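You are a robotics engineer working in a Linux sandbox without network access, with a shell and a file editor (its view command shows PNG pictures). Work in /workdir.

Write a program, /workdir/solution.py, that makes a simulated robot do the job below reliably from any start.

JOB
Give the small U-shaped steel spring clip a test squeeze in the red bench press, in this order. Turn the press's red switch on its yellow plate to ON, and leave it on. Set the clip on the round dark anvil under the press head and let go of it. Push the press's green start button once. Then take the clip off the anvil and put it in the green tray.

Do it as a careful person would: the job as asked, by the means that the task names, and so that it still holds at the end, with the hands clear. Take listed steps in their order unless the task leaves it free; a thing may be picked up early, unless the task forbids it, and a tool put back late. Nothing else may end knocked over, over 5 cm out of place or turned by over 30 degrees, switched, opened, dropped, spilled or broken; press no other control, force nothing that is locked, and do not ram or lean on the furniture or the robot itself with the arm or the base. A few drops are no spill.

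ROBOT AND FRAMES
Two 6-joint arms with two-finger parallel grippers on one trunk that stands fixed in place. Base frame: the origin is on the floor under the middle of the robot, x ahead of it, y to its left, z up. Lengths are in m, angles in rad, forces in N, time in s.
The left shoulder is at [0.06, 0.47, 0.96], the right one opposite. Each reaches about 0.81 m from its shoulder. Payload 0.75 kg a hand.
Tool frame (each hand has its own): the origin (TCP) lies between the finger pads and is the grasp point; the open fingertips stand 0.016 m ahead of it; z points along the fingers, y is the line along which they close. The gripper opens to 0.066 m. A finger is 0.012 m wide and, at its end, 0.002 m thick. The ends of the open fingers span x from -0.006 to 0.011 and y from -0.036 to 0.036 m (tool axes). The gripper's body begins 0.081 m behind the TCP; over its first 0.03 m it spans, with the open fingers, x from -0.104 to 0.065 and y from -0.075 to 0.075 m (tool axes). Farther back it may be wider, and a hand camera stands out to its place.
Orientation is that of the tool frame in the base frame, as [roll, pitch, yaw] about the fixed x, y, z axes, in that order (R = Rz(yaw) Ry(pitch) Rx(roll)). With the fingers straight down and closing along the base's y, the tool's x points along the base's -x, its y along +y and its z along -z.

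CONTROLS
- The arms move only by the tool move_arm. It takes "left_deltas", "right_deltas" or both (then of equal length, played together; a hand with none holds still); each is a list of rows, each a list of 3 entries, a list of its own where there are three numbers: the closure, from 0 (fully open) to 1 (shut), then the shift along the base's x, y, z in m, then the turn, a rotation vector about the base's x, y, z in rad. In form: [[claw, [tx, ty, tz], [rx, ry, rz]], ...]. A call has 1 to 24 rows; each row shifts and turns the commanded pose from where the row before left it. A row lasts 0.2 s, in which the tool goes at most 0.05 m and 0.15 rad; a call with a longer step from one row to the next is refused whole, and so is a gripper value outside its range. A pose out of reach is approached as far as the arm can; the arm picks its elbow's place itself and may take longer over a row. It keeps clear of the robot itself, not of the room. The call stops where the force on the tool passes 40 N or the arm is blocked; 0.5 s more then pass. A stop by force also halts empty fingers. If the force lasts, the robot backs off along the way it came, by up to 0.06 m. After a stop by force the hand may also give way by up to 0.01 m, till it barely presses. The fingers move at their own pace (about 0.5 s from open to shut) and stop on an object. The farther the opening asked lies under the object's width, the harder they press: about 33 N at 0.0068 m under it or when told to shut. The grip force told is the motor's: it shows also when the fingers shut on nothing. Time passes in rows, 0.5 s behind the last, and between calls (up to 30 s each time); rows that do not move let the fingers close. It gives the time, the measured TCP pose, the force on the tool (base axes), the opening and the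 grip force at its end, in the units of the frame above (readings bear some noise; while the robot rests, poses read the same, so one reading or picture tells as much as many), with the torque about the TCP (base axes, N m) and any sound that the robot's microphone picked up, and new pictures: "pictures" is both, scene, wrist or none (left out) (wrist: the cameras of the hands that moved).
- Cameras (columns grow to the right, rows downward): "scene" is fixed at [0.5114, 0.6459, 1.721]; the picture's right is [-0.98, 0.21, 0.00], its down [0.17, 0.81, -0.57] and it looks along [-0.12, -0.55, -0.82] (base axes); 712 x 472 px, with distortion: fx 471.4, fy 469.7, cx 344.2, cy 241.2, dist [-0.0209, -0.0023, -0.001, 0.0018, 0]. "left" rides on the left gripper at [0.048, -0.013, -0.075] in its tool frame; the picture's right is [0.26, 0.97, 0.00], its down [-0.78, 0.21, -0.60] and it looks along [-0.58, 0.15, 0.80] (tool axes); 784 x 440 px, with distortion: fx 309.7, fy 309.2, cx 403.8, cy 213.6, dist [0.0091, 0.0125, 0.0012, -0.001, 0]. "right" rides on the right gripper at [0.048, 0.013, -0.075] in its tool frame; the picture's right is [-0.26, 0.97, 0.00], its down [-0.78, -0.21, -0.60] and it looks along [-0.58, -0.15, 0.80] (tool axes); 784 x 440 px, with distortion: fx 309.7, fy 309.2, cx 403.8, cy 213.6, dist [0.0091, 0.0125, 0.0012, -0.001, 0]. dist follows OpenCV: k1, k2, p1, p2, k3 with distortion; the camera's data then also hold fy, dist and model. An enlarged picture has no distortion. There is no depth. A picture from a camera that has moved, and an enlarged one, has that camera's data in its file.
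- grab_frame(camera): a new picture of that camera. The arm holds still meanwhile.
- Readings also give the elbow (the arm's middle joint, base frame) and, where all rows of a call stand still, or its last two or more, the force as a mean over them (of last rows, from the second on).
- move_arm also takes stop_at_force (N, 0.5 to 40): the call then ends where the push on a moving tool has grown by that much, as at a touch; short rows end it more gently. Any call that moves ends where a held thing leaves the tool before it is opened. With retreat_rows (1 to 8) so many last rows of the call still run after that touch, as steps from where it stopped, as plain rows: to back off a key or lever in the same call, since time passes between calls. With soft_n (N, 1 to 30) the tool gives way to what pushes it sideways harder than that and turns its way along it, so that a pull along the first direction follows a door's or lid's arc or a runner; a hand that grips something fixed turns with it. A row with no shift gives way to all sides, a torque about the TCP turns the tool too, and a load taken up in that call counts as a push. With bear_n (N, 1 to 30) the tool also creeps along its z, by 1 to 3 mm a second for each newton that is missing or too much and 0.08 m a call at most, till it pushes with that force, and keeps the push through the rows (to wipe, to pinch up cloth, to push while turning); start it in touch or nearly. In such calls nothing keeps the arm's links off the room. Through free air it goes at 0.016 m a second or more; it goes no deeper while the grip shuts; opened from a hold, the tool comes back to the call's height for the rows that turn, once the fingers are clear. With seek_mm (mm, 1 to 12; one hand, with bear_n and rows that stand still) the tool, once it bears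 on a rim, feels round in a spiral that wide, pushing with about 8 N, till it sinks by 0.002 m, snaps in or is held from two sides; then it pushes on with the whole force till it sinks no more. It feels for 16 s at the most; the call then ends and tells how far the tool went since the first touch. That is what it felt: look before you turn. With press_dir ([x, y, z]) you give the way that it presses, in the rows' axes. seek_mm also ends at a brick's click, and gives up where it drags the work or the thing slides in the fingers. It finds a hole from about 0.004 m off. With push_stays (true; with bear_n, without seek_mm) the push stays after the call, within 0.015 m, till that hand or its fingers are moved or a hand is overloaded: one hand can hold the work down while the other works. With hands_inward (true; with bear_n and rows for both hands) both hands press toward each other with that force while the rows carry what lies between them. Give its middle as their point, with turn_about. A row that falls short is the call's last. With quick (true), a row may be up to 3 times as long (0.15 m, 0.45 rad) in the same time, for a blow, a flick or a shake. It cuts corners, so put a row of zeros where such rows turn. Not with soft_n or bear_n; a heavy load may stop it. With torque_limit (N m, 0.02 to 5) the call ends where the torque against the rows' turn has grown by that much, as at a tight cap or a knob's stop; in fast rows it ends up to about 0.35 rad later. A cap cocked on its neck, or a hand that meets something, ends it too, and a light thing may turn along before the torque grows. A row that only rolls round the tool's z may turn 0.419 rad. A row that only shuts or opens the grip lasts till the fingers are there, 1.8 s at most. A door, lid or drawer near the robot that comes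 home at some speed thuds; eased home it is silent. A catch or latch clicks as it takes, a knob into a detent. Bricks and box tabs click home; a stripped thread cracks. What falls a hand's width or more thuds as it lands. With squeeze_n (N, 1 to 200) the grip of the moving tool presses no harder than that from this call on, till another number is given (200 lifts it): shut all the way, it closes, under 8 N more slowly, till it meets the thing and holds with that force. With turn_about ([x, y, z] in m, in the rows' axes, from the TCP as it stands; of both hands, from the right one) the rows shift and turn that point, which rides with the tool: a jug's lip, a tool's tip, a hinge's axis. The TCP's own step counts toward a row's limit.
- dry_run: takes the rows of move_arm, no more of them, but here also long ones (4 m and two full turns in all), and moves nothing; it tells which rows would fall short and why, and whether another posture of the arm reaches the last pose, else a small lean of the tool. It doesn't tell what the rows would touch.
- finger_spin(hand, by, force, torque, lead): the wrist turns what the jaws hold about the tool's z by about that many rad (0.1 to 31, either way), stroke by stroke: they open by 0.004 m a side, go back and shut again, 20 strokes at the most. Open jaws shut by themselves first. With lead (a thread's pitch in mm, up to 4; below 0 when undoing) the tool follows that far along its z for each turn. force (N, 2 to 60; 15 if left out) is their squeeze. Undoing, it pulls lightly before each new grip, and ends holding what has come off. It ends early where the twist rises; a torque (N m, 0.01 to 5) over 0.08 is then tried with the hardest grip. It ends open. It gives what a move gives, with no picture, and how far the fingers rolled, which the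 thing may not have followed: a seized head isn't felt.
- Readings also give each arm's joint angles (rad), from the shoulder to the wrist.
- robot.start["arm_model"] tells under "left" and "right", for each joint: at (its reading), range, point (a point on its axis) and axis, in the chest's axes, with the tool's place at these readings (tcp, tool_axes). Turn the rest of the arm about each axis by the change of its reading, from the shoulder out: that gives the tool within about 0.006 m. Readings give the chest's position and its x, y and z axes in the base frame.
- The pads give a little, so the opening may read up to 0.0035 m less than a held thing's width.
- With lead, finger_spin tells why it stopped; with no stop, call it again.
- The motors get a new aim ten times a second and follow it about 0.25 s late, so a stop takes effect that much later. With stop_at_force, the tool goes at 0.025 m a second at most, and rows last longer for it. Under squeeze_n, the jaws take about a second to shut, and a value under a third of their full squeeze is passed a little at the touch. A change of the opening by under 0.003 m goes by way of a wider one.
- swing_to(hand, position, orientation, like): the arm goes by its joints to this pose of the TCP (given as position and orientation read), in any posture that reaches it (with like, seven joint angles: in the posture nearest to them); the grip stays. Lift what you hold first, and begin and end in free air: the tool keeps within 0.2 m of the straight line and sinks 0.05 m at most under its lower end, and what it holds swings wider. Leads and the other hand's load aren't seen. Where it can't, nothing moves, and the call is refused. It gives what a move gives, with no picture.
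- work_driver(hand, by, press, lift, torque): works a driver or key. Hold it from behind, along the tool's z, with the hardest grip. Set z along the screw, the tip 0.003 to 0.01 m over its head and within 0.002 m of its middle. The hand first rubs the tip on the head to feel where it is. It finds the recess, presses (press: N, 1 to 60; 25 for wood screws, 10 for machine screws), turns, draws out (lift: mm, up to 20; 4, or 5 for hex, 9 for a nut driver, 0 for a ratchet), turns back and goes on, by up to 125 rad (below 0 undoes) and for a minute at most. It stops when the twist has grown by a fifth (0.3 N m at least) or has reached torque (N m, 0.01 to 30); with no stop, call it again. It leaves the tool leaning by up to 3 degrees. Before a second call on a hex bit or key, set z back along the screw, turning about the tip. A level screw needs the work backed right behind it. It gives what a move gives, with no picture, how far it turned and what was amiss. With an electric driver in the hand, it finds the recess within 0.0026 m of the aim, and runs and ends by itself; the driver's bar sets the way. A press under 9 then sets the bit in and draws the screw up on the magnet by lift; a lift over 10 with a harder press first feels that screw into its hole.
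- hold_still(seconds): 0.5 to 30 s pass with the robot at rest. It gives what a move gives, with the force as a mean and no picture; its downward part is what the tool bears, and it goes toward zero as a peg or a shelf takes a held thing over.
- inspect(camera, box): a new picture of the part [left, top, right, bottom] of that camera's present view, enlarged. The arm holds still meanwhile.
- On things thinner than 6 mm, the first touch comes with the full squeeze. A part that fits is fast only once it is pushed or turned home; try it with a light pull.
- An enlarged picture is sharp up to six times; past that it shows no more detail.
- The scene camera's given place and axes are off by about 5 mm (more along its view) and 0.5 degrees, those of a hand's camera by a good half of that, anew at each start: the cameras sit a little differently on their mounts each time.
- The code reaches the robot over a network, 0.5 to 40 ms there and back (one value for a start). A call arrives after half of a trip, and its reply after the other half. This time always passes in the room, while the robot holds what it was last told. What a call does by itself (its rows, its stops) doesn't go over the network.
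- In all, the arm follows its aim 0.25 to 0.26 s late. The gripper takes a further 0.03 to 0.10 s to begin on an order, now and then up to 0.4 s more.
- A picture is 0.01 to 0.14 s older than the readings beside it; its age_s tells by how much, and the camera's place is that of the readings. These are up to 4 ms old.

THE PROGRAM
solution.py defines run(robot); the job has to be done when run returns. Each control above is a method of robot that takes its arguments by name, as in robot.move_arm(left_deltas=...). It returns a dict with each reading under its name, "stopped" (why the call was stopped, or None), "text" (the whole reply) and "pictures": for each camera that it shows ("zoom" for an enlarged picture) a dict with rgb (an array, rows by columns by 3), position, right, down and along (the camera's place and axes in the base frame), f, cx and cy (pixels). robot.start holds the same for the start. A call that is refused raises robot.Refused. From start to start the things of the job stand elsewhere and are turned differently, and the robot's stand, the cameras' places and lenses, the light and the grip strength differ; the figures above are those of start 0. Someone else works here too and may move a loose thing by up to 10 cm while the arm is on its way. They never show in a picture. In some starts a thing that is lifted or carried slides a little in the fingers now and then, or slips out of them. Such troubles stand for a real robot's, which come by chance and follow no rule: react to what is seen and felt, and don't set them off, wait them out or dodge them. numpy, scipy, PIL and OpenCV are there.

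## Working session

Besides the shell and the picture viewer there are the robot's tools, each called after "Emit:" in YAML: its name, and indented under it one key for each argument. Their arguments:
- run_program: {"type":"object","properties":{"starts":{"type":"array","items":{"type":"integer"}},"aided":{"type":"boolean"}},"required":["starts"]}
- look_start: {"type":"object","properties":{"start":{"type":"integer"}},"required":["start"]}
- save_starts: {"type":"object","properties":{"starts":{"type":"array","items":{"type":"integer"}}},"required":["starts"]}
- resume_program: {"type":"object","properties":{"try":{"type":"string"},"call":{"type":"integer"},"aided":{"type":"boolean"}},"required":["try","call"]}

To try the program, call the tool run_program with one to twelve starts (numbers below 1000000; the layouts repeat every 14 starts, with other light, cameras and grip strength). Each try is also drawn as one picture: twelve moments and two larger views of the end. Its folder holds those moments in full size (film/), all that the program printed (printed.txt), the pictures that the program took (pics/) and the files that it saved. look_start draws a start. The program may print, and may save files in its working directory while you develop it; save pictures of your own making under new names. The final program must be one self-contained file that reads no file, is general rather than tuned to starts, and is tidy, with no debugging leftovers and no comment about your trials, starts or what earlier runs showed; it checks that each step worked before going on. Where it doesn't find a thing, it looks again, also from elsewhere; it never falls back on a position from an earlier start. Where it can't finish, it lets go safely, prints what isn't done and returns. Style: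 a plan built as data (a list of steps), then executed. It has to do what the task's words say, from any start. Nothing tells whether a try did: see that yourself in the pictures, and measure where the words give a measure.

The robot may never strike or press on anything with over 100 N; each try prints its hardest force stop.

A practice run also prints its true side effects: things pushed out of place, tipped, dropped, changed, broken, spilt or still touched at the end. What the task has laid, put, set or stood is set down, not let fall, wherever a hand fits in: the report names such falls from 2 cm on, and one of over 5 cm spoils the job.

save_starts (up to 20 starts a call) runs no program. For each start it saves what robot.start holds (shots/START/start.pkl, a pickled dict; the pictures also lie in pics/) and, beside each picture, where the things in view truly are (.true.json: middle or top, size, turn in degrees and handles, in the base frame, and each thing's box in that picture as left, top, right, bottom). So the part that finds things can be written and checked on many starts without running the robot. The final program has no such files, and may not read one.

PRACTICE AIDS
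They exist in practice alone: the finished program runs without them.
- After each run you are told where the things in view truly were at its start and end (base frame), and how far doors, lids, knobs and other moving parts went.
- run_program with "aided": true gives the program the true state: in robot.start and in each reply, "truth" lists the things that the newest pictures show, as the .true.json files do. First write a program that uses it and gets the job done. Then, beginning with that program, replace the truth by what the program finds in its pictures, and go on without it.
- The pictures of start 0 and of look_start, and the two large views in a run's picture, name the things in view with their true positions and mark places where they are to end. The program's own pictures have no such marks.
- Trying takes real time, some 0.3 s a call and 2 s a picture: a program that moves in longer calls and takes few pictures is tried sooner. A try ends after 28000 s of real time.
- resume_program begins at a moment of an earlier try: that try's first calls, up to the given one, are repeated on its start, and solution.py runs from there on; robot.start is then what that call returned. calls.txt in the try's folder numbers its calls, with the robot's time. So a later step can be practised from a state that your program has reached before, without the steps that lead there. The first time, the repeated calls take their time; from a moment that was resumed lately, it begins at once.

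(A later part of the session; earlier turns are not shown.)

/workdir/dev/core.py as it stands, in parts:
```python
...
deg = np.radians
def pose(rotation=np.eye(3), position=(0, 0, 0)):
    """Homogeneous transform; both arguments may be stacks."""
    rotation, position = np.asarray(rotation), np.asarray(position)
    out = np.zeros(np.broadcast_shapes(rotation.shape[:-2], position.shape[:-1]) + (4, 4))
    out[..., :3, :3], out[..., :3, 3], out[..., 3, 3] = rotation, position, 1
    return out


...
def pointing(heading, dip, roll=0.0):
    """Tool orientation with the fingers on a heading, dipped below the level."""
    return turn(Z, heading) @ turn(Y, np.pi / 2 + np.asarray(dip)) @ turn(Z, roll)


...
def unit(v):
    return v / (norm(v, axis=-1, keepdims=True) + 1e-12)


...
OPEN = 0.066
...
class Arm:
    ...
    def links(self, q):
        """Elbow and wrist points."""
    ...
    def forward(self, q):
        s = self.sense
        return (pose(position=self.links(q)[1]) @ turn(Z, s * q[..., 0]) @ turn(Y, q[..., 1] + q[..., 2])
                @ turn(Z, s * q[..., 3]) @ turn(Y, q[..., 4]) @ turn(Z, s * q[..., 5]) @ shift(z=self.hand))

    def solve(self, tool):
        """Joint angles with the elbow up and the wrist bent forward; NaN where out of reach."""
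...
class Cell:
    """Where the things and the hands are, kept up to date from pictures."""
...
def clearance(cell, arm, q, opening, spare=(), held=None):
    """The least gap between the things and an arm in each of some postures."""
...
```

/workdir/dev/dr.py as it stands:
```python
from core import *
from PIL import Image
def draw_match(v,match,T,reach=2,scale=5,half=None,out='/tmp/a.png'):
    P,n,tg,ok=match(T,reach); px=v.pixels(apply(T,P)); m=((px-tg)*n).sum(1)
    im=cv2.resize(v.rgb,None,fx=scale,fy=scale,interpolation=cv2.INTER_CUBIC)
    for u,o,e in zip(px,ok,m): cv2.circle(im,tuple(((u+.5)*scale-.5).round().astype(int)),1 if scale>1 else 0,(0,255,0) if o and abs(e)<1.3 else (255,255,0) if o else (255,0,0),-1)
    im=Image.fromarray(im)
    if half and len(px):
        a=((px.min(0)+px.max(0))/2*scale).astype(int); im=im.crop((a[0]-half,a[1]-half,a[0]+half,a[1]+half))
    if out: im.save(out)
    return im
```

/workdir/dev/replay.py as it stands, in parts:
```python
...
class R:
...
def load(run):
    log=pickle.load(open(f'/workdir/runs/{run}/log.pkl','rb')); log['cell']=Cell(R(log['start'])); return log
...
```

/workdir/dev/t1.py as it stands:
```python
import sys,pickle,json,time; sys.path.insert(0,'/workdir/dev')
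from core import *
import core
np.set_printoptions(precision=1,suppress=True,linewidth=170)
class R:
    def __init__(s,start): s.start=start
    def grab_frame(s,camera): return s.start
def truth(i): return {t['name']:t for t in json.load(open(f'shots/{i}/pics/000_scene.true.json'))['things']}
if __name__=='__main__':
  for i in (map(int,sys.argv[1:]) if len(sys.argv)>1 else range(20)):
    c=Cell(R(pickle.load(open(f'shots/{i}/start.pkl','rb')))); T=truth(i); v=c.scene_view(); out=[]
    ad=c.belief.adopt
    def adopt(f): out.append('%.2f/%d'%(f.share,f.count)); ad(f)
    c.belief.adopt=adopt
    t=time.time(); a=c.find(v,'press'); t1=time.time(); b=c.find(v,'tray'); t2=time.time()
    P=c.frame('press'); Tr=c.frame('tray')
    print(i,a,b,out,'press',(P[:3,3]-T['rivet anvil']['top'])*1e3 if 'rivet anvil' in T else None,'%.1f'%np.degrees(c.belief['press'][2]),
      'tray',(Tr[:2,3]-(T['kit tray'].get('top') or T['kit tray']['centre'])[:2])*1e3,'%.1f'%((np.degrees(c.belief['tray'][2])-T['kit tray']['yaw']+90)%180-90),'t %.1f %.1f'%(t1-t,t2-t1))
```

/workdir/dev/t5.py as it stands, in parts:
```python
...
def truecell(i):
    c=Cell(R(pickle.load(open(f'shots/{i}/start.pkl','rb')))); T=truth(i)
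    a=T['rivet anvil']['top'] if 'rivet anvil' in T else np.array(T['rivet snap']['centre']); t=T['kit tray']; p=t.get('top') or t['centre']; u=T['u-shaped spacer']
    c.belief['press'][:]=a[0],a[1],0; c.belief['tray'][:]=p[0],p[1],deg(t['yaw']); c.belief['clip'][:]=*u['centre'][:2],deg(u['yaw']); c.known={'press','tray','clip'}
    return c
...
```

Emit:
run_program:
  starts: [2,3,4,5,6,7]
  aided: true

```text
start 2: the program ran to its end; ended at 394 s after 168 calls; force stops 0; side effects: none; picture: runs/013_start2/film.png
truly, at the start (base frame, m): rivet press power switch middle [0.397, -0.055, 0.9], turned to 0.0 degrees (shut 0.0, open 90.0); u-shaped spacer middle [0.366, 0.217, 0.881], turned 48.0 degrees; rivet anvil top [0.51, -0.12, 0.96], turned -90.0 degrees; rivet press start button middle [0.403, -0.125, 0.893], slid to -0.0 (shut 0.0, open 0.004); kit tray top [0.608, 0.451, 0.864], turned 104.0 degrees; rivet snap middle [0.51, -0.12, 1.101], slid to 0.0 (shut 0.0, open 0.054)
truly, at the end (base frame, m): rivet press power switch middle [0.397, -0.055, 0.9], turned to 90.0 degrees (shut 0.0, open 90.0); u-shaped spacer middle [0.604, 0.457, 0.885], turned -1.0 degrees; rivet anvil top [0.51, -0.12, 0.96], turned -90.0 degrees; rivet press start button middle [0.403, -0.125, 0.893], slid to -0.0 (shut 0.0, open 0.004); kit tray top [0.608, 0.451, 0.864], turned 104.0 degrees; rivet snap middle [0.51, -0.12, 1.101], slid to 0.0 (shut 0.0, open 0.054)
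truly, parts that move: rivet press power switch turns from 0 (shut) to 90 (open) degrees: 0 at the start, 0 to 90 on the way, 90 at the end; rivet press start button slides from 0 (shut) to 4 (open) mm: -0 at the start, -0 to 4 on the way, -0 at the end; rivet snap slides from 0 (shut) to 54 (open) mm: 0 at the start, 0 to 52.3 on the way, 0 at the end; hinge leaves drawer slides from 0 (shut) to 368 (open) mm: 0 at the start, 0 to 0 on the way, 0 at the end; u bolts drawer slides from 0 (shut) to 368 (open) mm: 0 at the start, 0 to 0 on the way, 0 at the end
Trouble, trying to set the clip on the anvil: the clip cannot be set down as planned.
Trouble, trying to set the clip on the anvil: the clip cannot be set down as planned.
Done.

start 3: the program ran to its end; ended at 384 s after 174 calls; force stops 1, the hardest at 40 N; side effects: none; picture: runs/013_start3/film.png
truly, at the start (base frame, m): rivet press power switch middle [0.397, -0.005, 0.9], turned to 0.0 degrees (shut 0.0, open 90.0); u-shaped spacer middle [0.521, 0.214, 0.881], turned -163.0 degrees; rivet anvil top [0.51, -0.07, 0.96], turned -90.0 degrees; rivet press start button middle [0.403, -0.075, 0.893], slid to -0.0 (shut 0.0, open 0.004); kit tray top [0.725, 0.442, 0.864], turned -122.0 degrees; rivet snap middle [0.51, -0.07, 1.101], slid to 0.0 (shut 0.0, open 0.054)
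truly, at the end (base frame, m): rivet press power switch middle [0.397, -0.005, 0.9], turned to 90.0 degrees (shut 0.0, open 90.0); u-shaped spacer middle [0.722, 0.448, 0.885], turned -31.0 degrees; rivet anvil top [0.51, -0.07, 0.96], turned -90.0 degrees; rivet press start button middle [0.403, -0.075, 0.893], slid to -0.0 (shut 0.0, open 0.004); kit tray top [0.725, 0.442, 0.864], turned -122.0 degrees
truly, parts that move: rivet press power switch turns from 0 (shut) to 90 (open) degrees: 0 at the start, 0 to 90 on the way, 90 at the end; rivet press start button slides from 0 (shut) to 4 (open) mm: -0 at the start, -0 to 4 on the way, -0 at the end; rivet snap slides from 0 (shut) to 54 (open) mm: 0 at the start, 0 to 52.3 on the way, 0 at the end; hinge leaves drawer slides from 0 (shut) to 368 (open) mm: 0 at the start, 0 to 0 on the way, 0 at the end; u bolts drawer slides from 0 (shut) to 368 (open) mm: 0 at the start, 0 to 0 on the way, 0 at the end
Trouble, trying to turn the switch to ON: the switch is not seen at ON.
Trouble, trying to set the clip on the anvil: the clip cannot be set down as planned.
Done.

start 4: the program ran to its end; ended at 13 s after 10 calls; force stops 0; side effects: none; picture: runs/013_start4/film.png
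truly, at the start (base frame, m): rivet press power switch middle [0.297, -0.155, 0.9], turned to 0.0 degrees (shut 0.0, open 90.0); u-shaped spacer middle [0.384, 0.006, 0.881], turned 113.0 degrees; rivet anvil top [0.41, -0.22, 0.96], turned -90.0 degrees; rivet press start button middle [0.303, -0.225, 0.893], slid to -0.0 (shut 0.0, open 0.004); kit tray top [0.576, 0.252, 0.864], turned -167.0 degrees; rivet snap middle [0.41, -0.22, 1.101], slid to 0.0 (shut 0.0, open 0.054); oil dip pot middle [0.649, 0.6, 0.905], turned -90.0 degrees; kit tray middle [0.576, 0.252, 0.895], turned -167.0 degrees; paint rag middle [0.323, 0.822, 0.878]
truly, at the end (base frame, m): rivet press power switch middle [0.297, -0.155, 0.9], turned to 0.0 degrees (shut 0.0, open 90.0); u-shaped spacer middle [0.384, 0.006, 0.881], turned 113.0 degrees; rivet anvil top [0.41, -0.22, 0.96], turned -90.0 degrees; rivet press start button middle [0.303, -0.225, 0.893], slid to -0.0 (shut 0.0, open 0.004); kit tray top [0.576, 0.252, 0.864], turned -167.0 degrees; rivet snap middle [0.41, -0.22, 1.101], slid to 0.0 (shut 0.0, open 0.054)
truly, parts that move: rivet press power switch turns from 0 (shut) to 90 (open) degrees: 0 at the start, 0 to 0 on the way, 0 at the end; rivet press start button slides from 0 (shut) to 4 (open) mm: -0 at the start, -0 to -0 on the way, -0 at the end; rivet snap slides from 0 (shut) to 54 (open) mm: 0 at the start, 0 to 0 on the way, 0 at the end
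Trouble, trying to find the press, the tray and the clip: there is no way to move the right arm there.
Trouble, trying to find the press, the tray and the clip: there is no way to move the right arm there.
Trouble, trying to find the press, the tray and the clip: there is no way to move the right arm there.
Trouble, trying to find the press, the tray and the clip: there is no way to move the right arm there.
Trouble, trying to find the press, the tray and the clip: there is no way to move the right arm there.
Trouble, trying to find the press, the tray and the clip: there is no way to move the right arm there.
Trouble, trying to find the press, the tray and the clip: there is no way to move the right arm there.
Trouble, trying to find the press, the tray and the clip: there is no way to move the right arm there.
Not done: find the press, the tray and the clip; turn the switch to ON; set the clip on the anvil; push the start button; wait for the ram to rise; put the clip in the tray; clear the hands

start 5: the program ran to its end; ended at 342 s after 148 calls; force stops 0; side effects: none; picture: runs/013_start5/film.png
truly, at the start (base frame, m): rivet press power switch middle [0.497, -0.155, 0.9], turned to 0.0 degrees (shut 0.0, open 90.0); u-shaped spacer middle [0.531, 0.148, 0.881], turned -107.0 degrees; rivet anvil top [0.61, -0.22, 0.96], turned -90.0 degrees; rivet press start button middle [0.503, -0.225, 0.893], slid to -0.0 (shut 0.0, open 0.004); kit tray top [0.77, 0.347, 0.864], turned -114.0 degrees; rivet snap middle [0.61, -0.22, 1.101], slid to 0.0 (shut 0.0, open 0.054)
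truly, at the end (base frame, m): rivet press power switch middle [0.497, -0.155, 0.9], turned to 90.0 degrees (shut 0.0, open 90.0); u-shaped spacer middle [0.752, 0.314, 0.885], turned -23.0 degrees; rivet anvil top [0.61, -0.22, 0.96], turned -90.0 degrees; kit tray top [0.77, 0.347, 0.864], turned -114.0 degrees; rivet snap middle [0.61, -0.22, 1.101], slid to 0.0 (shut 0.0, open 0.054)
truly, parts that move: rivet press power switch turns from 0 (shut) to 90 (open) degrees: 0 at the start, 0 to 90 on the way, 90 at the end; rivet press start button slides from 0 (shut) to 4 (open) mm: -0 at the start, -0 to 4 on the way, -0 at the end; rivet snap slides from 0 (shut) to 54 (open) mm: 0 at the start, 0 to 52.3 on the way, 0 at the end; hinge leaves drawer slides from 0 (shut) to 368 (open) mm: 0 at the start, 0 to 0 on the way, 0 at the end; u bolts drawer slides from 0 (shut) to 368 (open) mm: 0 at the start, 0 to 0 on the way, 0 at the end
Done.

start 6: the program ran to its end; ended at 286 s after 116 calls; force stops 0; side effects: none; picture: runs/013_start6/film.png
truly, at the start (base frame, m): rivet press power switch middle [0.397, -0.005, 0.9], turned to 0.0 degrees (shut 0.0, open 90.0); u-shaped spacer middle [0.358, 0.127, 0.881], turned 81.0 degrees; rivet anvil top [0.51, -0.07, 0.96], turned -90.0 degrees; rivet press start button middle [0.403, -0.075, 0.893], slid to -0.0 (shut 0.0, open 0.004); kit tray top [0.719, 0.298, 0.864], turned -138.0 degrees; rivet snap middle [0.51, -0.07, 1.101], slid to 0.0 (shut 0.0, open 0.054)
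truly, at the end (base frame, m): rivet press power switch middle [0.397, -0.005, 0.9], turned to 90.0 degrees (shut 0.0, open 90.0); u-shaped spacer middle [0.691, 0.273, 0.885], turned -47.0 degrees; rivet anvil top [0.51, -0.07, 0.96], turned -90.0 degrees; rivet press start button middle [0.403, -0.075, 0.893], slid to -0.0 (shut 0.0, open 0.004); kit tray top [0.719, 0.298, 0.864], turned -138.0 degrees
truly, parts that move: rivet press power switch turns from 0 (shut) to 90 (open) degrees: 0 at the start, 0 to 90 on the way, 90 at the end; rivet press start button slides from 0 (shut) to 4 (open) mm: -0 at the start, -0 to 4 on the way, -0 at the end; rivet snap slides from 0 (shut) to 54 (open) mm: 0 at the start, 0 to 52.3 on the way, 0 at the end; hinge leaves drawer slides from 0 (shut) to 368 (open) mm: 0 at the start, 0 to 0 on the way, 0 at the end; u bolts drawer slides from 0 (shut) to 368 (open) mm: 0 at the start, 0 to 0 on the way, 0 at the end
Done.

start 7: the program ran to its end; ended at 310 s after 140 calls; force stops 0; side effects: none; picture: runs/013_start7/film.png
truly, at the start (base frame, m): rivet press power switch middle [0.397, -0.155, 0.9], turned to 0.0 degrees (shut 0.0, open 90.0); u-shaped spacer middle [0.561, -0.056, 0.881], turned 70.0 degrees; rivet anvil top [0.51, -0.22, 0.96], turned -90.0 degrees; rivet press start button middle [0.403, -0.225, 0.893], slid to -0.0 (shut 0.0, open 0.004); kit tray top [0.631, 0.297, 0.864], turned 175.0 degrees; rivet snap middle [0.51, -0.22, 1.101], slid to 0.0 (shut 0.0, open 0.054)
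truly, at the end (base frame, m): rivet press power switch middle [0.397, -0.155, 0.9], turned to 90.0 degrees (shut 0.0, open 90.0); u-shaped spacer middle [0.628, 0.299, 0.885], turned -5.0 degrees; rivet anvil top [0.51, -0.22, 0.96], turned -90.0 degrees; rivet press start button middle [0.403, -0.225, 0.893], slid to -0.0 (shut 0.0, open 0.004); kit tray top [0.631, 0.297, 0.864], turned 175.0 degrees; rivet snap middle [0.51, -0.22, 1.101], slid to 0.0 (shut 0.0, open 0.054)
truly, parts that move: rivet press power switch turns from 0 (shut) to 90 (open) degrees: 0 at the start, 0 to 90 on the way, 90 at the end; rivet press start button slides from 0 (shut) to 4 (open) mm: -0 at the start, -0 to 4 on the way, -0 at the end; rivet snap slides from 0 (shut) to 54 (open) mm: 0 at the start, 0 to 52.3 on the way, 0 at the end; hinge leaves drawer slides from 0 (shut) to 368 (open) mm: 0 at the start, 0 to 0 on the way, 0 at the end; u bolts drawer slides from 0 (shut) to 368 (open) mm: 0 at the start, 0 to 0 on the way, 0 at the end
Done.
```

```bash
cd /workdir; head -4 runs/013_start4/log.txt | cut -c1-150; echo; grep -B7 -A3 "cannot be set" runs/013_start2/log.txt | grep -v "move_arm.*\] $" | cut -c1-170;  echo; grep -B7 -A3 "cannot be set" runs/013_start3/log.txt | grep -v "move_arm.*\] $"| cut -c1-170; echo;  sed -n '/===== turn/,/===== set/p' runs/013_start3/log.txt | grep -v "move_arm.*\] $" | cut -c1-150
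```

```text
   1 c0     0.0 ===== find the press, the tray and the clip
   5 c1     0.0 find press #1 True [ 406.8 -231.7    0. ] t1.9
   5 c1     0.0 travel left (0.24,0.47,1.17) h0 d90 q[  0 -29  96   0 113   0]
   7 c2     3.7      move_arm l 6 claw 0.00 w 65.7 F [8.7 1.7 9.8] 

 123 c39   83.5 == put
 123 c39   83.5 travel right (0.44,-0.12,1.03) h1 d25 q[ 60  13 101 -76  54 103]
 134 c41   90.7   settled [0.3 0.9 4. ] [ 0.7 -0.3  0.2]
 136 c42   90.7 held #11 True q 0.80 0.96 144 slid [ 2.3 -0.   1.7] [ 0.  -3.8  0. ] t0.6
 140 c42   90.7 press #11 True ['0.91/282', '0.91/282'] moved [0.4 0.9 2.8] [ 0.1 -0.7  0.6] dq [ 1.4  0.2 -0.  -3.7  0.   0.5] lens [-1.3 -0.7  0.7] t4.0
 140 c42   90.7 PRINT Trouble, trying to set the clip on the anvil: the clip cannot be set down as planned.
 140 c42   90.7 == recover
 143 c43   93.5 ===== set the clip on the anvil
--
 236 c69  156.4   settled [-1.2  0.4  2.9] [ 0.6  0.4 -0.4]
 238 c70  156.4 held #19 True q 0.75 0.94 139 slid [ 0.5 -0.  -1. ] [-0.  -7.6  0. ] t0.2
 239 c70  156.4 press #19 True ['0.79/159', '0.79/159'] moved [1.1 1.1 1.4] [0.1 0.  0.3] dq [ 1.8  0.3 -0.3 -3.3  0.5  0.6] lens [-1.3 -0.7  0.9] t0.8
 239 c70  156.4 PRINT Trouble, trying to set the clip on the anvil: the clip cannot be set down as planned.
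 239 c70  156.4 == recover
 240 c71  158.2 ===== set the clip on the anvil

 190 c69  135.8 held #14 True q 0.58 0.82 136 slid [ 2.9 -0.1  4.5] [ 0.  13.5  0. ] t0.4
 191 c69  135.8 press #14 True ['0.79/158', '0.79/158'] moved [ 0.8 -2.6  1.6] [-0.2  0.1 -0. ] dq [ 0.1 -0.   0.  -0.1 -1.4 -3.6] lens [-2.9  0.5 -0.9] t1.2
 197 c71  141.8   settled [ 1.2  1.8 -2.9] [ 0.4 -0.2  0.1]
 199 c72  141.8 held #15 True q 0.85 0.97 150 slid [ 2.9  0.  -1.4] [ -0.  -18.4  -0. ] t0.4
 201 c72  141.8 press #15 True ['0.75/148', '0.74/149'] moved [ 0.6 -0.2  0.1] [-0.  -0.1  0.1] dq [ 0.1  0.  -0.  -0.1 -1.5 -3.6] lens [-2.9  0.5 -0.9] t1.5
 201 c72  141.8 PRINT Trouble, trying to set the clip on the anvil: the clip cannot be set down as planned.
 201 c72  141.8 == recover

  36 c9    10.2 ===== turn the switch to ON
  36 c9    10.2 travel right (0.34,-0.11,1.14) h15 d60 q[ 61   5  74 -21  80  45]
  41 c11   25.0   settled [-0.5 -0.1  0.7] [ 0.1  0.  -0.2]
  45 c12   25.0 press #5 True ['0.90/354', '0.90/354'] moved [ 6.6 -8.2  2.2] [-0.2 -1.4  0.3] dq [-0.4 -0.3  0.1 -1.1 -0.5 -0.5] lens [-2.2  1.3 -1.1
  45 c12   25.0 travel right (0.33,0.03,0.97) h-10 d45 q[ 76  42  55 -45  82 -89]
  53 c16   35.0   settled [ 0.2 -0.4 -2.4] [-0.   0.1 -0.5]
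  56 c17   35.0 press #6 True ['0.94/140', '0.94/140'] moved [-1.3 -0.2 -1.8] [0.2 0.2 0.4] dq [-0.4 -0.1  0.2 -0.9 -1.2 -0.4] lens [-2.2  1.3 -1. ] t
  56 c17   35.0 switch #6 -46 q 92 true 0.0
  61 c21   42.2   settled [0.1 0.8 1.1] [ 0.5 -0.1  0.2]
  63 c22   43.6    touch err [-0.3 -0.9 -0.1  0.2  0.1  0.4] [ 2.1 -0.7  9. ] {'er switch': 18.7, 'rt button': -0.0, 'ivet snap': 0.0}
  64 c23   44.7    touch err [-0.3 -1.3 -0.3 -0.3 -0.1  0.1] [ 4.2  0.3 14.9] {'er switch': 30.4, 'rt button': -0.0, 'ivet snap': 0.0}
  65 c24   46.1    touch err [-0.7 -1.7 -0.5 -0.3  0.3 -0.2] [ 7.2 -1.5 20. ] {'er switch': 41.9, 'rt button': -0.0, 'ivet snap': 0.0}
  67 c25   47.7      move_arm r 4 claw 1.00 w 0.1 F [-1.  -2.2 -0.7] {'stopped': 'stopped in row 4 (right hand): the force on the tool passed its limi
  74 c28   51.4 press #7 True ['0.92/202', '0.92/202'] moved [ 0.2 -0.1  0.8] [ 0.1 -0.   0. ] dq [-0.4 -0.1  0.2 -0.9 -1.2 -0.4] lens [-2.3  1.4 -1.6
  74 c28   51.4 switch #7 12 q 117 true 56.5
  74 c28   51.4 PRINT Trouble, trying to turn the switch to ON: the switch is not seen at ON.
  74 c28   51.4 == recover
  74 c28   51.4 ===== turn the switch to ON
  74 c28   51.4 travel right (0.34,0.03,0.97) h-10 d45 q[ 75  42  53 -45  83  90]
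  82 c31   61.7   settled [-0.2  1.6  4.2] [ 0.4 -0.1  0.6]
  87 c32   61.7 press #8 True ['0.86/381', '0.86/381'] moved [-1.2 -1.6 -0.7] [-0.4 -0.2 -0.3] dq [-0.2 -0.   0.3 -1.1 -0.6 -0.1] lens [-2.2  1.4 -1.6
  87 c32   61.7 switch #8 10 q 136 true 56.5
  94 c38   70.4   settled [-1.3 -0.8 -1. ] [-0.1  0.2 -0.1]
  95 c39   71.7    touch err [-0.2  0.2 -0.4  0.2  0.  -0.3] [ 1.5 -0.1 -0.7] {'er switch': 56.5, 'rt button': -0.0, 'ivet snap': 0.0}
  96 c40   72.5    touch err [-0.1  0.1 -0.1 -0.1  0.1 -0.1] [ 1.3 -0.8 -0.2] {'er switch': 56.5, 'rt button': -0.0, 'ivet snap': 0.0}
  97 c41   73.4    touch err [-0.1  0.2 -0.2 -0.2  0.3  0.1] [ 1.4 -1.3 -0.1] {'er switch': 56.5, 'rt button': -0.0, 'ivet snap': 0.0}
  98 c42   74.4    touch err [-0.1  0.3 -0.4 -0.2  0.6  0.1] [ 1.9 -1.4 -0.1] {'er switch': 57.3, 'rt button': -0.0, 'ivet snap': 0.0}
  99 c43   75.4    touch err [-0.3  0.6 -0.4 -0.2  0.5  0. ] [ 3.2 -2.3 -2.8] {'er switch': 80.4, 'rt button': -0.0, 'ivet snap': 0.0}
 100 c44   76.3      move_arm r 2 claw 1.00 w 0.1 F [ 4.5 18.7  4.8] {'heard': 'click'}
 100 c44   76.3    touch err [-0.5  0.5 -0.2  0.2  0.5 -0.3] [ 3.2 -3.5 -3.5] {'er switch': 90.0, 'rt button': -0.0, 'ivet snap': 0.0}
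 105 c47   79.2 press #9 True ['0.89/422', '0.89/422'] moved [-0.5  0.1  0.1] [ 0. -0. -0.] dq [-0.2 -0.1  0.3 -1.1 -0.7 -0.1] lens [-2.2  1.7 -2.8] t
 105 c47   79.2 switch #9 46 q 140 true 90.0
 105 c47   79.2 ===== set the clip on the anvil
```

```bash
cd /workdir && export OMP_NUM_THREADS=1 && cat > dev/t13.py <<'E'
from t5 import *
import pickle
np.set_printoptions(precision=2,suppress=True,linewidth=200)
c=truecell(4); c.known={'press'}; c.belief['press'][:]=.4068,-.2317,0; arm=c.arms[1]
goal = pose(position=arm.shoulder + (0.18, 0, 0.21)) @ pointing(0, deg(90))
print(np.degrees(arm.joints),np.degrees(arm.solve(goal)))
q=np.linspace(arm.joints,arm.solve(goal),20); print(clearance(c,arm,q,OPEN)*1e3)
log=pickle.load(open('/workdir/runs/013_start3/log.pkl','rb'))
for m in log['moves']:
    if 18<=m['n']<=24:
        d=np.degrees; print(m['n'],'want',d(m['aim']-m['r0']),'err',d(m['r1']-m['aim']),'lag',d(m['r1']-m['c1']),'dcmd',d(m['c1']-m['c0'])[:3])
E
python3 dev/t13.py; sed -n 5,12p runs/013_start4/log.txt | cut -c1-150;  python3 dev/replay.py 013_start3:14,15 013_start2:19
```

```text
[ 60.52  -6.91  87.07   0.12 100.34  60.57] [  0.   -29.39  96.     0.   113.39   0.  ]
[ 19.47   8.05  -2.16 -11.15 -18.93 -25.5  -23.82  -7.63   8.49  24.44  40.14  54.06  58.61  62.    62.    62.    62.    62.    62.    62.  ]
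19 want [-5.25  5.13  1.94 -1.2  -7.75  1.55] err [ 0.09 -1.59  1.06  0.15 -0.18  0.55] lag [ 0.17 -0.2  -0.88  1.34  2.56 -1.33] dcmd [-5.6   6.44  2.35]
20 want [ 0.    1.59 -1.06  0.    0.   -0.55] err [-0.02  0.08  0.01  0.2  -0.14 -0.53] lag [ 0.15 -0.11 -0.87  1.54  2.43 -1.63] dcmd [ 0.    1.59 -1.06]
21 want [ 0.    0.    0.   -0.35  0.31  0.53] err [-0.04  0.21 -0.34  0.    0.53 -0.18] lag [ 0.11  0.09 -1.2   1.54  2.32 -1.99] dcmd [0. 0. 0.]
22 want [-0.41 -3.01  4.84 -0.42 -2.03  1.28] err [ 0.26  0.93  0.05 -0.19 -0.05 -0.42] lag [ 0.37  2.47 -2.22  1.36  2.51 -2.41] dcmd [-0.41 -4.46  5.91]
23 want [-0.44 -2.27  1.66  0.09 -0.33  0.58] err [ 0.34  1.31  0.27  0.27  0.06 -0.11] lag [ 0.45  2.85 -2.    1.44  2.62 -2.1 ] dcmd [-0.18 -1.35  1.71]
24 want [-0.56 -2.84  1.76 -0.4  -0.56  0.34] err [ 0.66  1.72  0.47  0.32 -0.27  0.22] lag [ 0.77  3.27 -1.8   1.86  2.29 -1.77] dcmd [-0.22 -1.53  2.03]
   7 c3     4.5      move_arm l 1 claw 0.00 w 65.7 F [5.6 1.1 9.8] 
   7 c3     4.5   settled [ 1.  -0.6 -0.5] [-0.2 -0.  -0.3]
   7 c3     4.5 travel right (0.24,-0.47,1.17) h0 d90 q[  0 -29  96   0 113   0]
   7 c3     4.5 PRINT Trouble, trying to find the press, the tray and the clip: there is no way to move the right arm there.
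   7 c3     4.5 == recover
   7 c3     4.5 ===== find the press, the tray and the clip
  10 c4     4.5 find press #2 True [ 407.1 -231.8   -0. ] t1.2
  10 c4     4.5 travel right (0.24,-0.47,1.17) h0 d90 q[  0 -29  96   0 113   0]
14 held True q 0.58 0.82 136 grain 1.2 [525.7 214.3 196.5]
15 held True q 0.85 0.97 150 grain 1.2 [524.7 215.1 196.7]
19 held True q 0.75 0.94 139 grain 1.2 [387.3  81.8  14. ]
```

View /tmp/v.png

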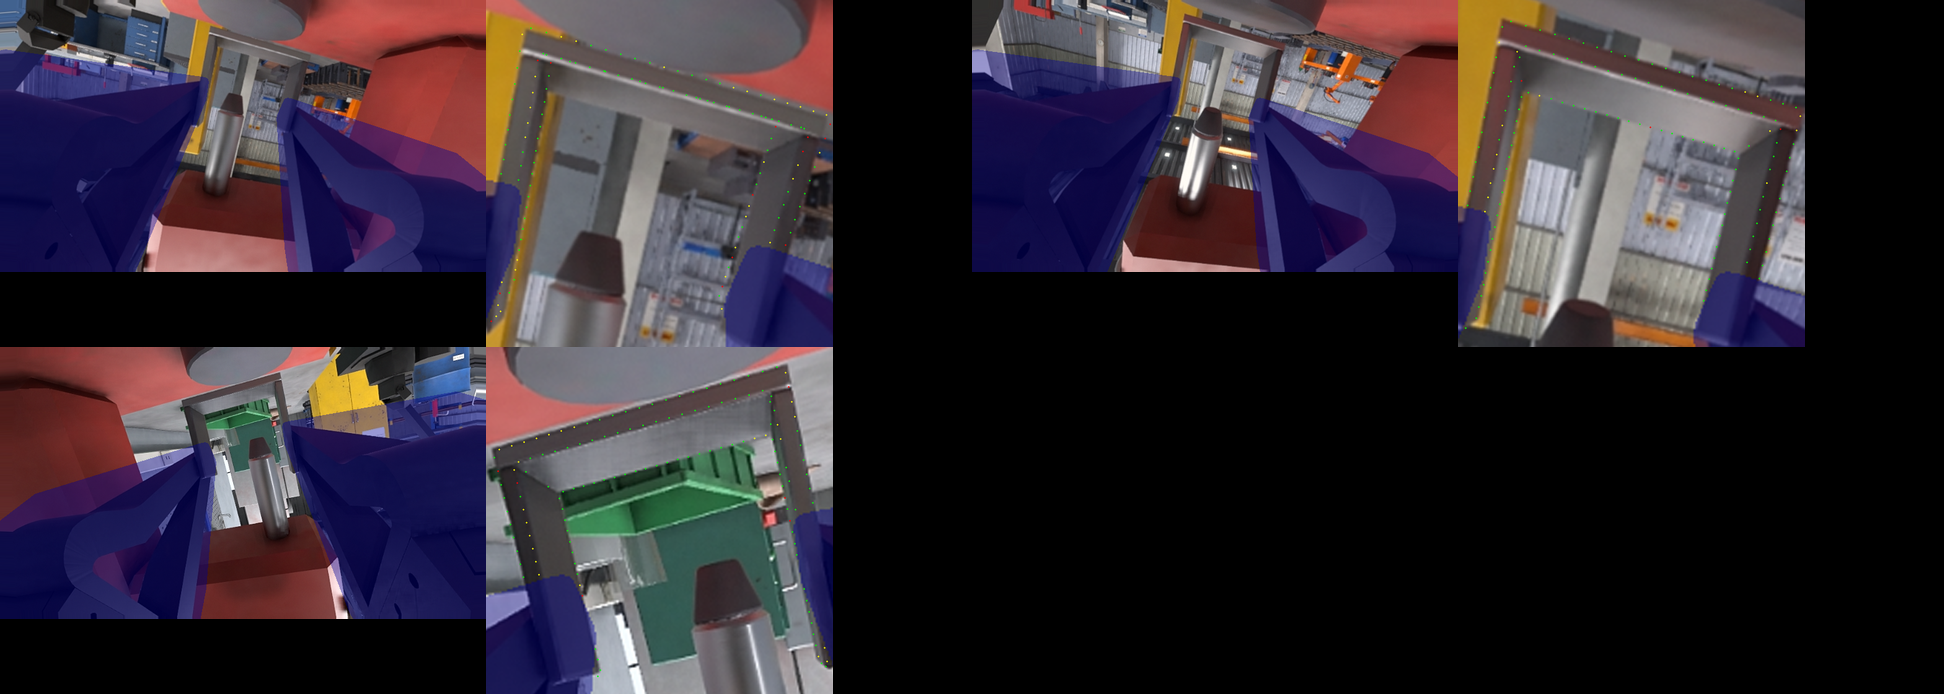

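```bash
cd /workdir && export OMP_NUM_THREADS=1 && grep -h "ram gap" runs/013_start*/log.txt | cut -c17-60 | tr '\n' ';'; echo; cat > dev/t14.py <<'E'
from replay import *
import glob
np.set_printoptions(precision=2)
allrows=[]
for f in sorted(glob.glob('/workdir/runs/01[13]*/log.pkl')):
    log=pickle.load(open(f,'rb')); c=Cell(R(log['start']))
    for arm in c.arms:
        M=[m for m in log['moves'] if m['side']==arm.side and not m['touching']]
        if len(M)<12: continue
        q=np.array([m['r1'] for m in M]); dq=q-np.array([m['r0'] for m in M]); lag=np.degrees(q-np.array([m['c1'] for m in M]))
        e,w=arm.links(q); t=arm.forward(q)[:,:3,3]; h=lambda p:((p-arm.shoulder)[:,:2]*unit((w-arm.shoulder)[:,:2])).sum(1)
        com=0.55*w+0.2*e+0.25*t
        out=f[14:25]+arm.side[0]
        for j,lever in ((1,h(com)),(2,h(0.7*w+0.3*t)-h(e))):
            k=np.abs(dq[:,j])>deg(0.4); s=np.sign(dq[k,j]); L=lever[k]
            A=np.c_[np.ones(k.sum()),L,-s,-s*L]; x=np.linalg.lstsq(A,lag[k,j],rcond=None)[0]; 
            x2=np.linalg.lstsq(A[:,[0,1,3]],lag[k,j],rcond=None)[0]
            out+=' | n%d %s sd %.2f'%(k.sum(),x,(A@x-lag[k,j]).std())
        print(out)
E
python3 dev/t14.py
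```

```text
ram gap 1.00 true 0.0;ram gap 0.00 true 0.0523;ram gap 1.00 true 0.0;ram gap 1.00 true 0.0;ram gap 0.00 true 0.0523;ram gap 1.00 true 0.0;ram gap 1.00 true 0.0;ram gap 0.00 true 0.0523;ram gap 1.00 true 0.0;ram gap 0.20 true 0.0;ram gap 0.00 true 0.0523;ram gap 0.18 true 0.0;ram gap 1.00 true 0.0;ram gap 0.00 true 0.0523;ram gap 1.00 true 0.0;
011_start0/l | n30 [-0.03  0.55  0.62  1.89] sd 0.48 | n32 [ -5.1   21.12  16.78 -52.4 ] sd 0.96
011_start0/r | n38 [-0.02  0.33  0.88  0.52] sd 0.44 | n39 [ 1.66 -3.91  0.93 -0.57] sd 1.15
011_start1/l | n39 [0.54 0.86 0.26 2.38] sd 0.43 | n40 [-4.48 17.69 -0.76  3.6 ] sd 0.94
013_start2/l | n14 [0.23 0.58 0.61 1.67] sd 0.30 | n15 [ -4.94  20.35  18.62 -60.47] sd 0.44
013_start2/r | n58 [ 0.17 -0.3   1.18  0.31] sd 0.52 | n62 [-1.61  9.11  1.13 -1.2 ] sd 1.33
013_start3/l | n32 [-0.13  2.13  0.57  1.66] sd 0.43 | n36 [  4.24 -13.46   1.7   -3.67] sd 0.73
013_start3/r | n42 [ 0.29  1.79  1.53 -0.5 ] sd 0.48 | n46 [-2.13  1.06  1.01 -1.29] sd 0.84
013_start5/l | n27 [0.26 1.16 0.55 1.78] sd 0.73 | n25 [-4.24 11.91 -0.27  3.99] sd 1.56
013_start5/r | n35 [-0.21  1.34  0.52  1.48] sd 0.27 | n38 [ 0.21  1.77  0.88 -0.33] sd 0.91
013_start6/l | n31 [-0.05  2.6   0.71  1.07] sd 0.48 | n32 [-1.52  3.7   0.66 -0.19] sd 0.87
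013_start6/r | n23 [-0.4   1.73  1.55 -0.88] sd 0.62 | n24 [ 0.8  -2.38  1.75 -3.4 ] sd 1.34
013_start7/l | n29 [ 0.66 -1.33  0.26  2.38] sd 0.61 | n29 [-11.98  43.32   9.29 -27.38] sd 1.05
013_start7/r | n32 [-0.18  0.93  0.14  2.3 ] sd 0.40 | n37 [ 2.38 -5.95  0.88 -0.98] sd 0.99
```

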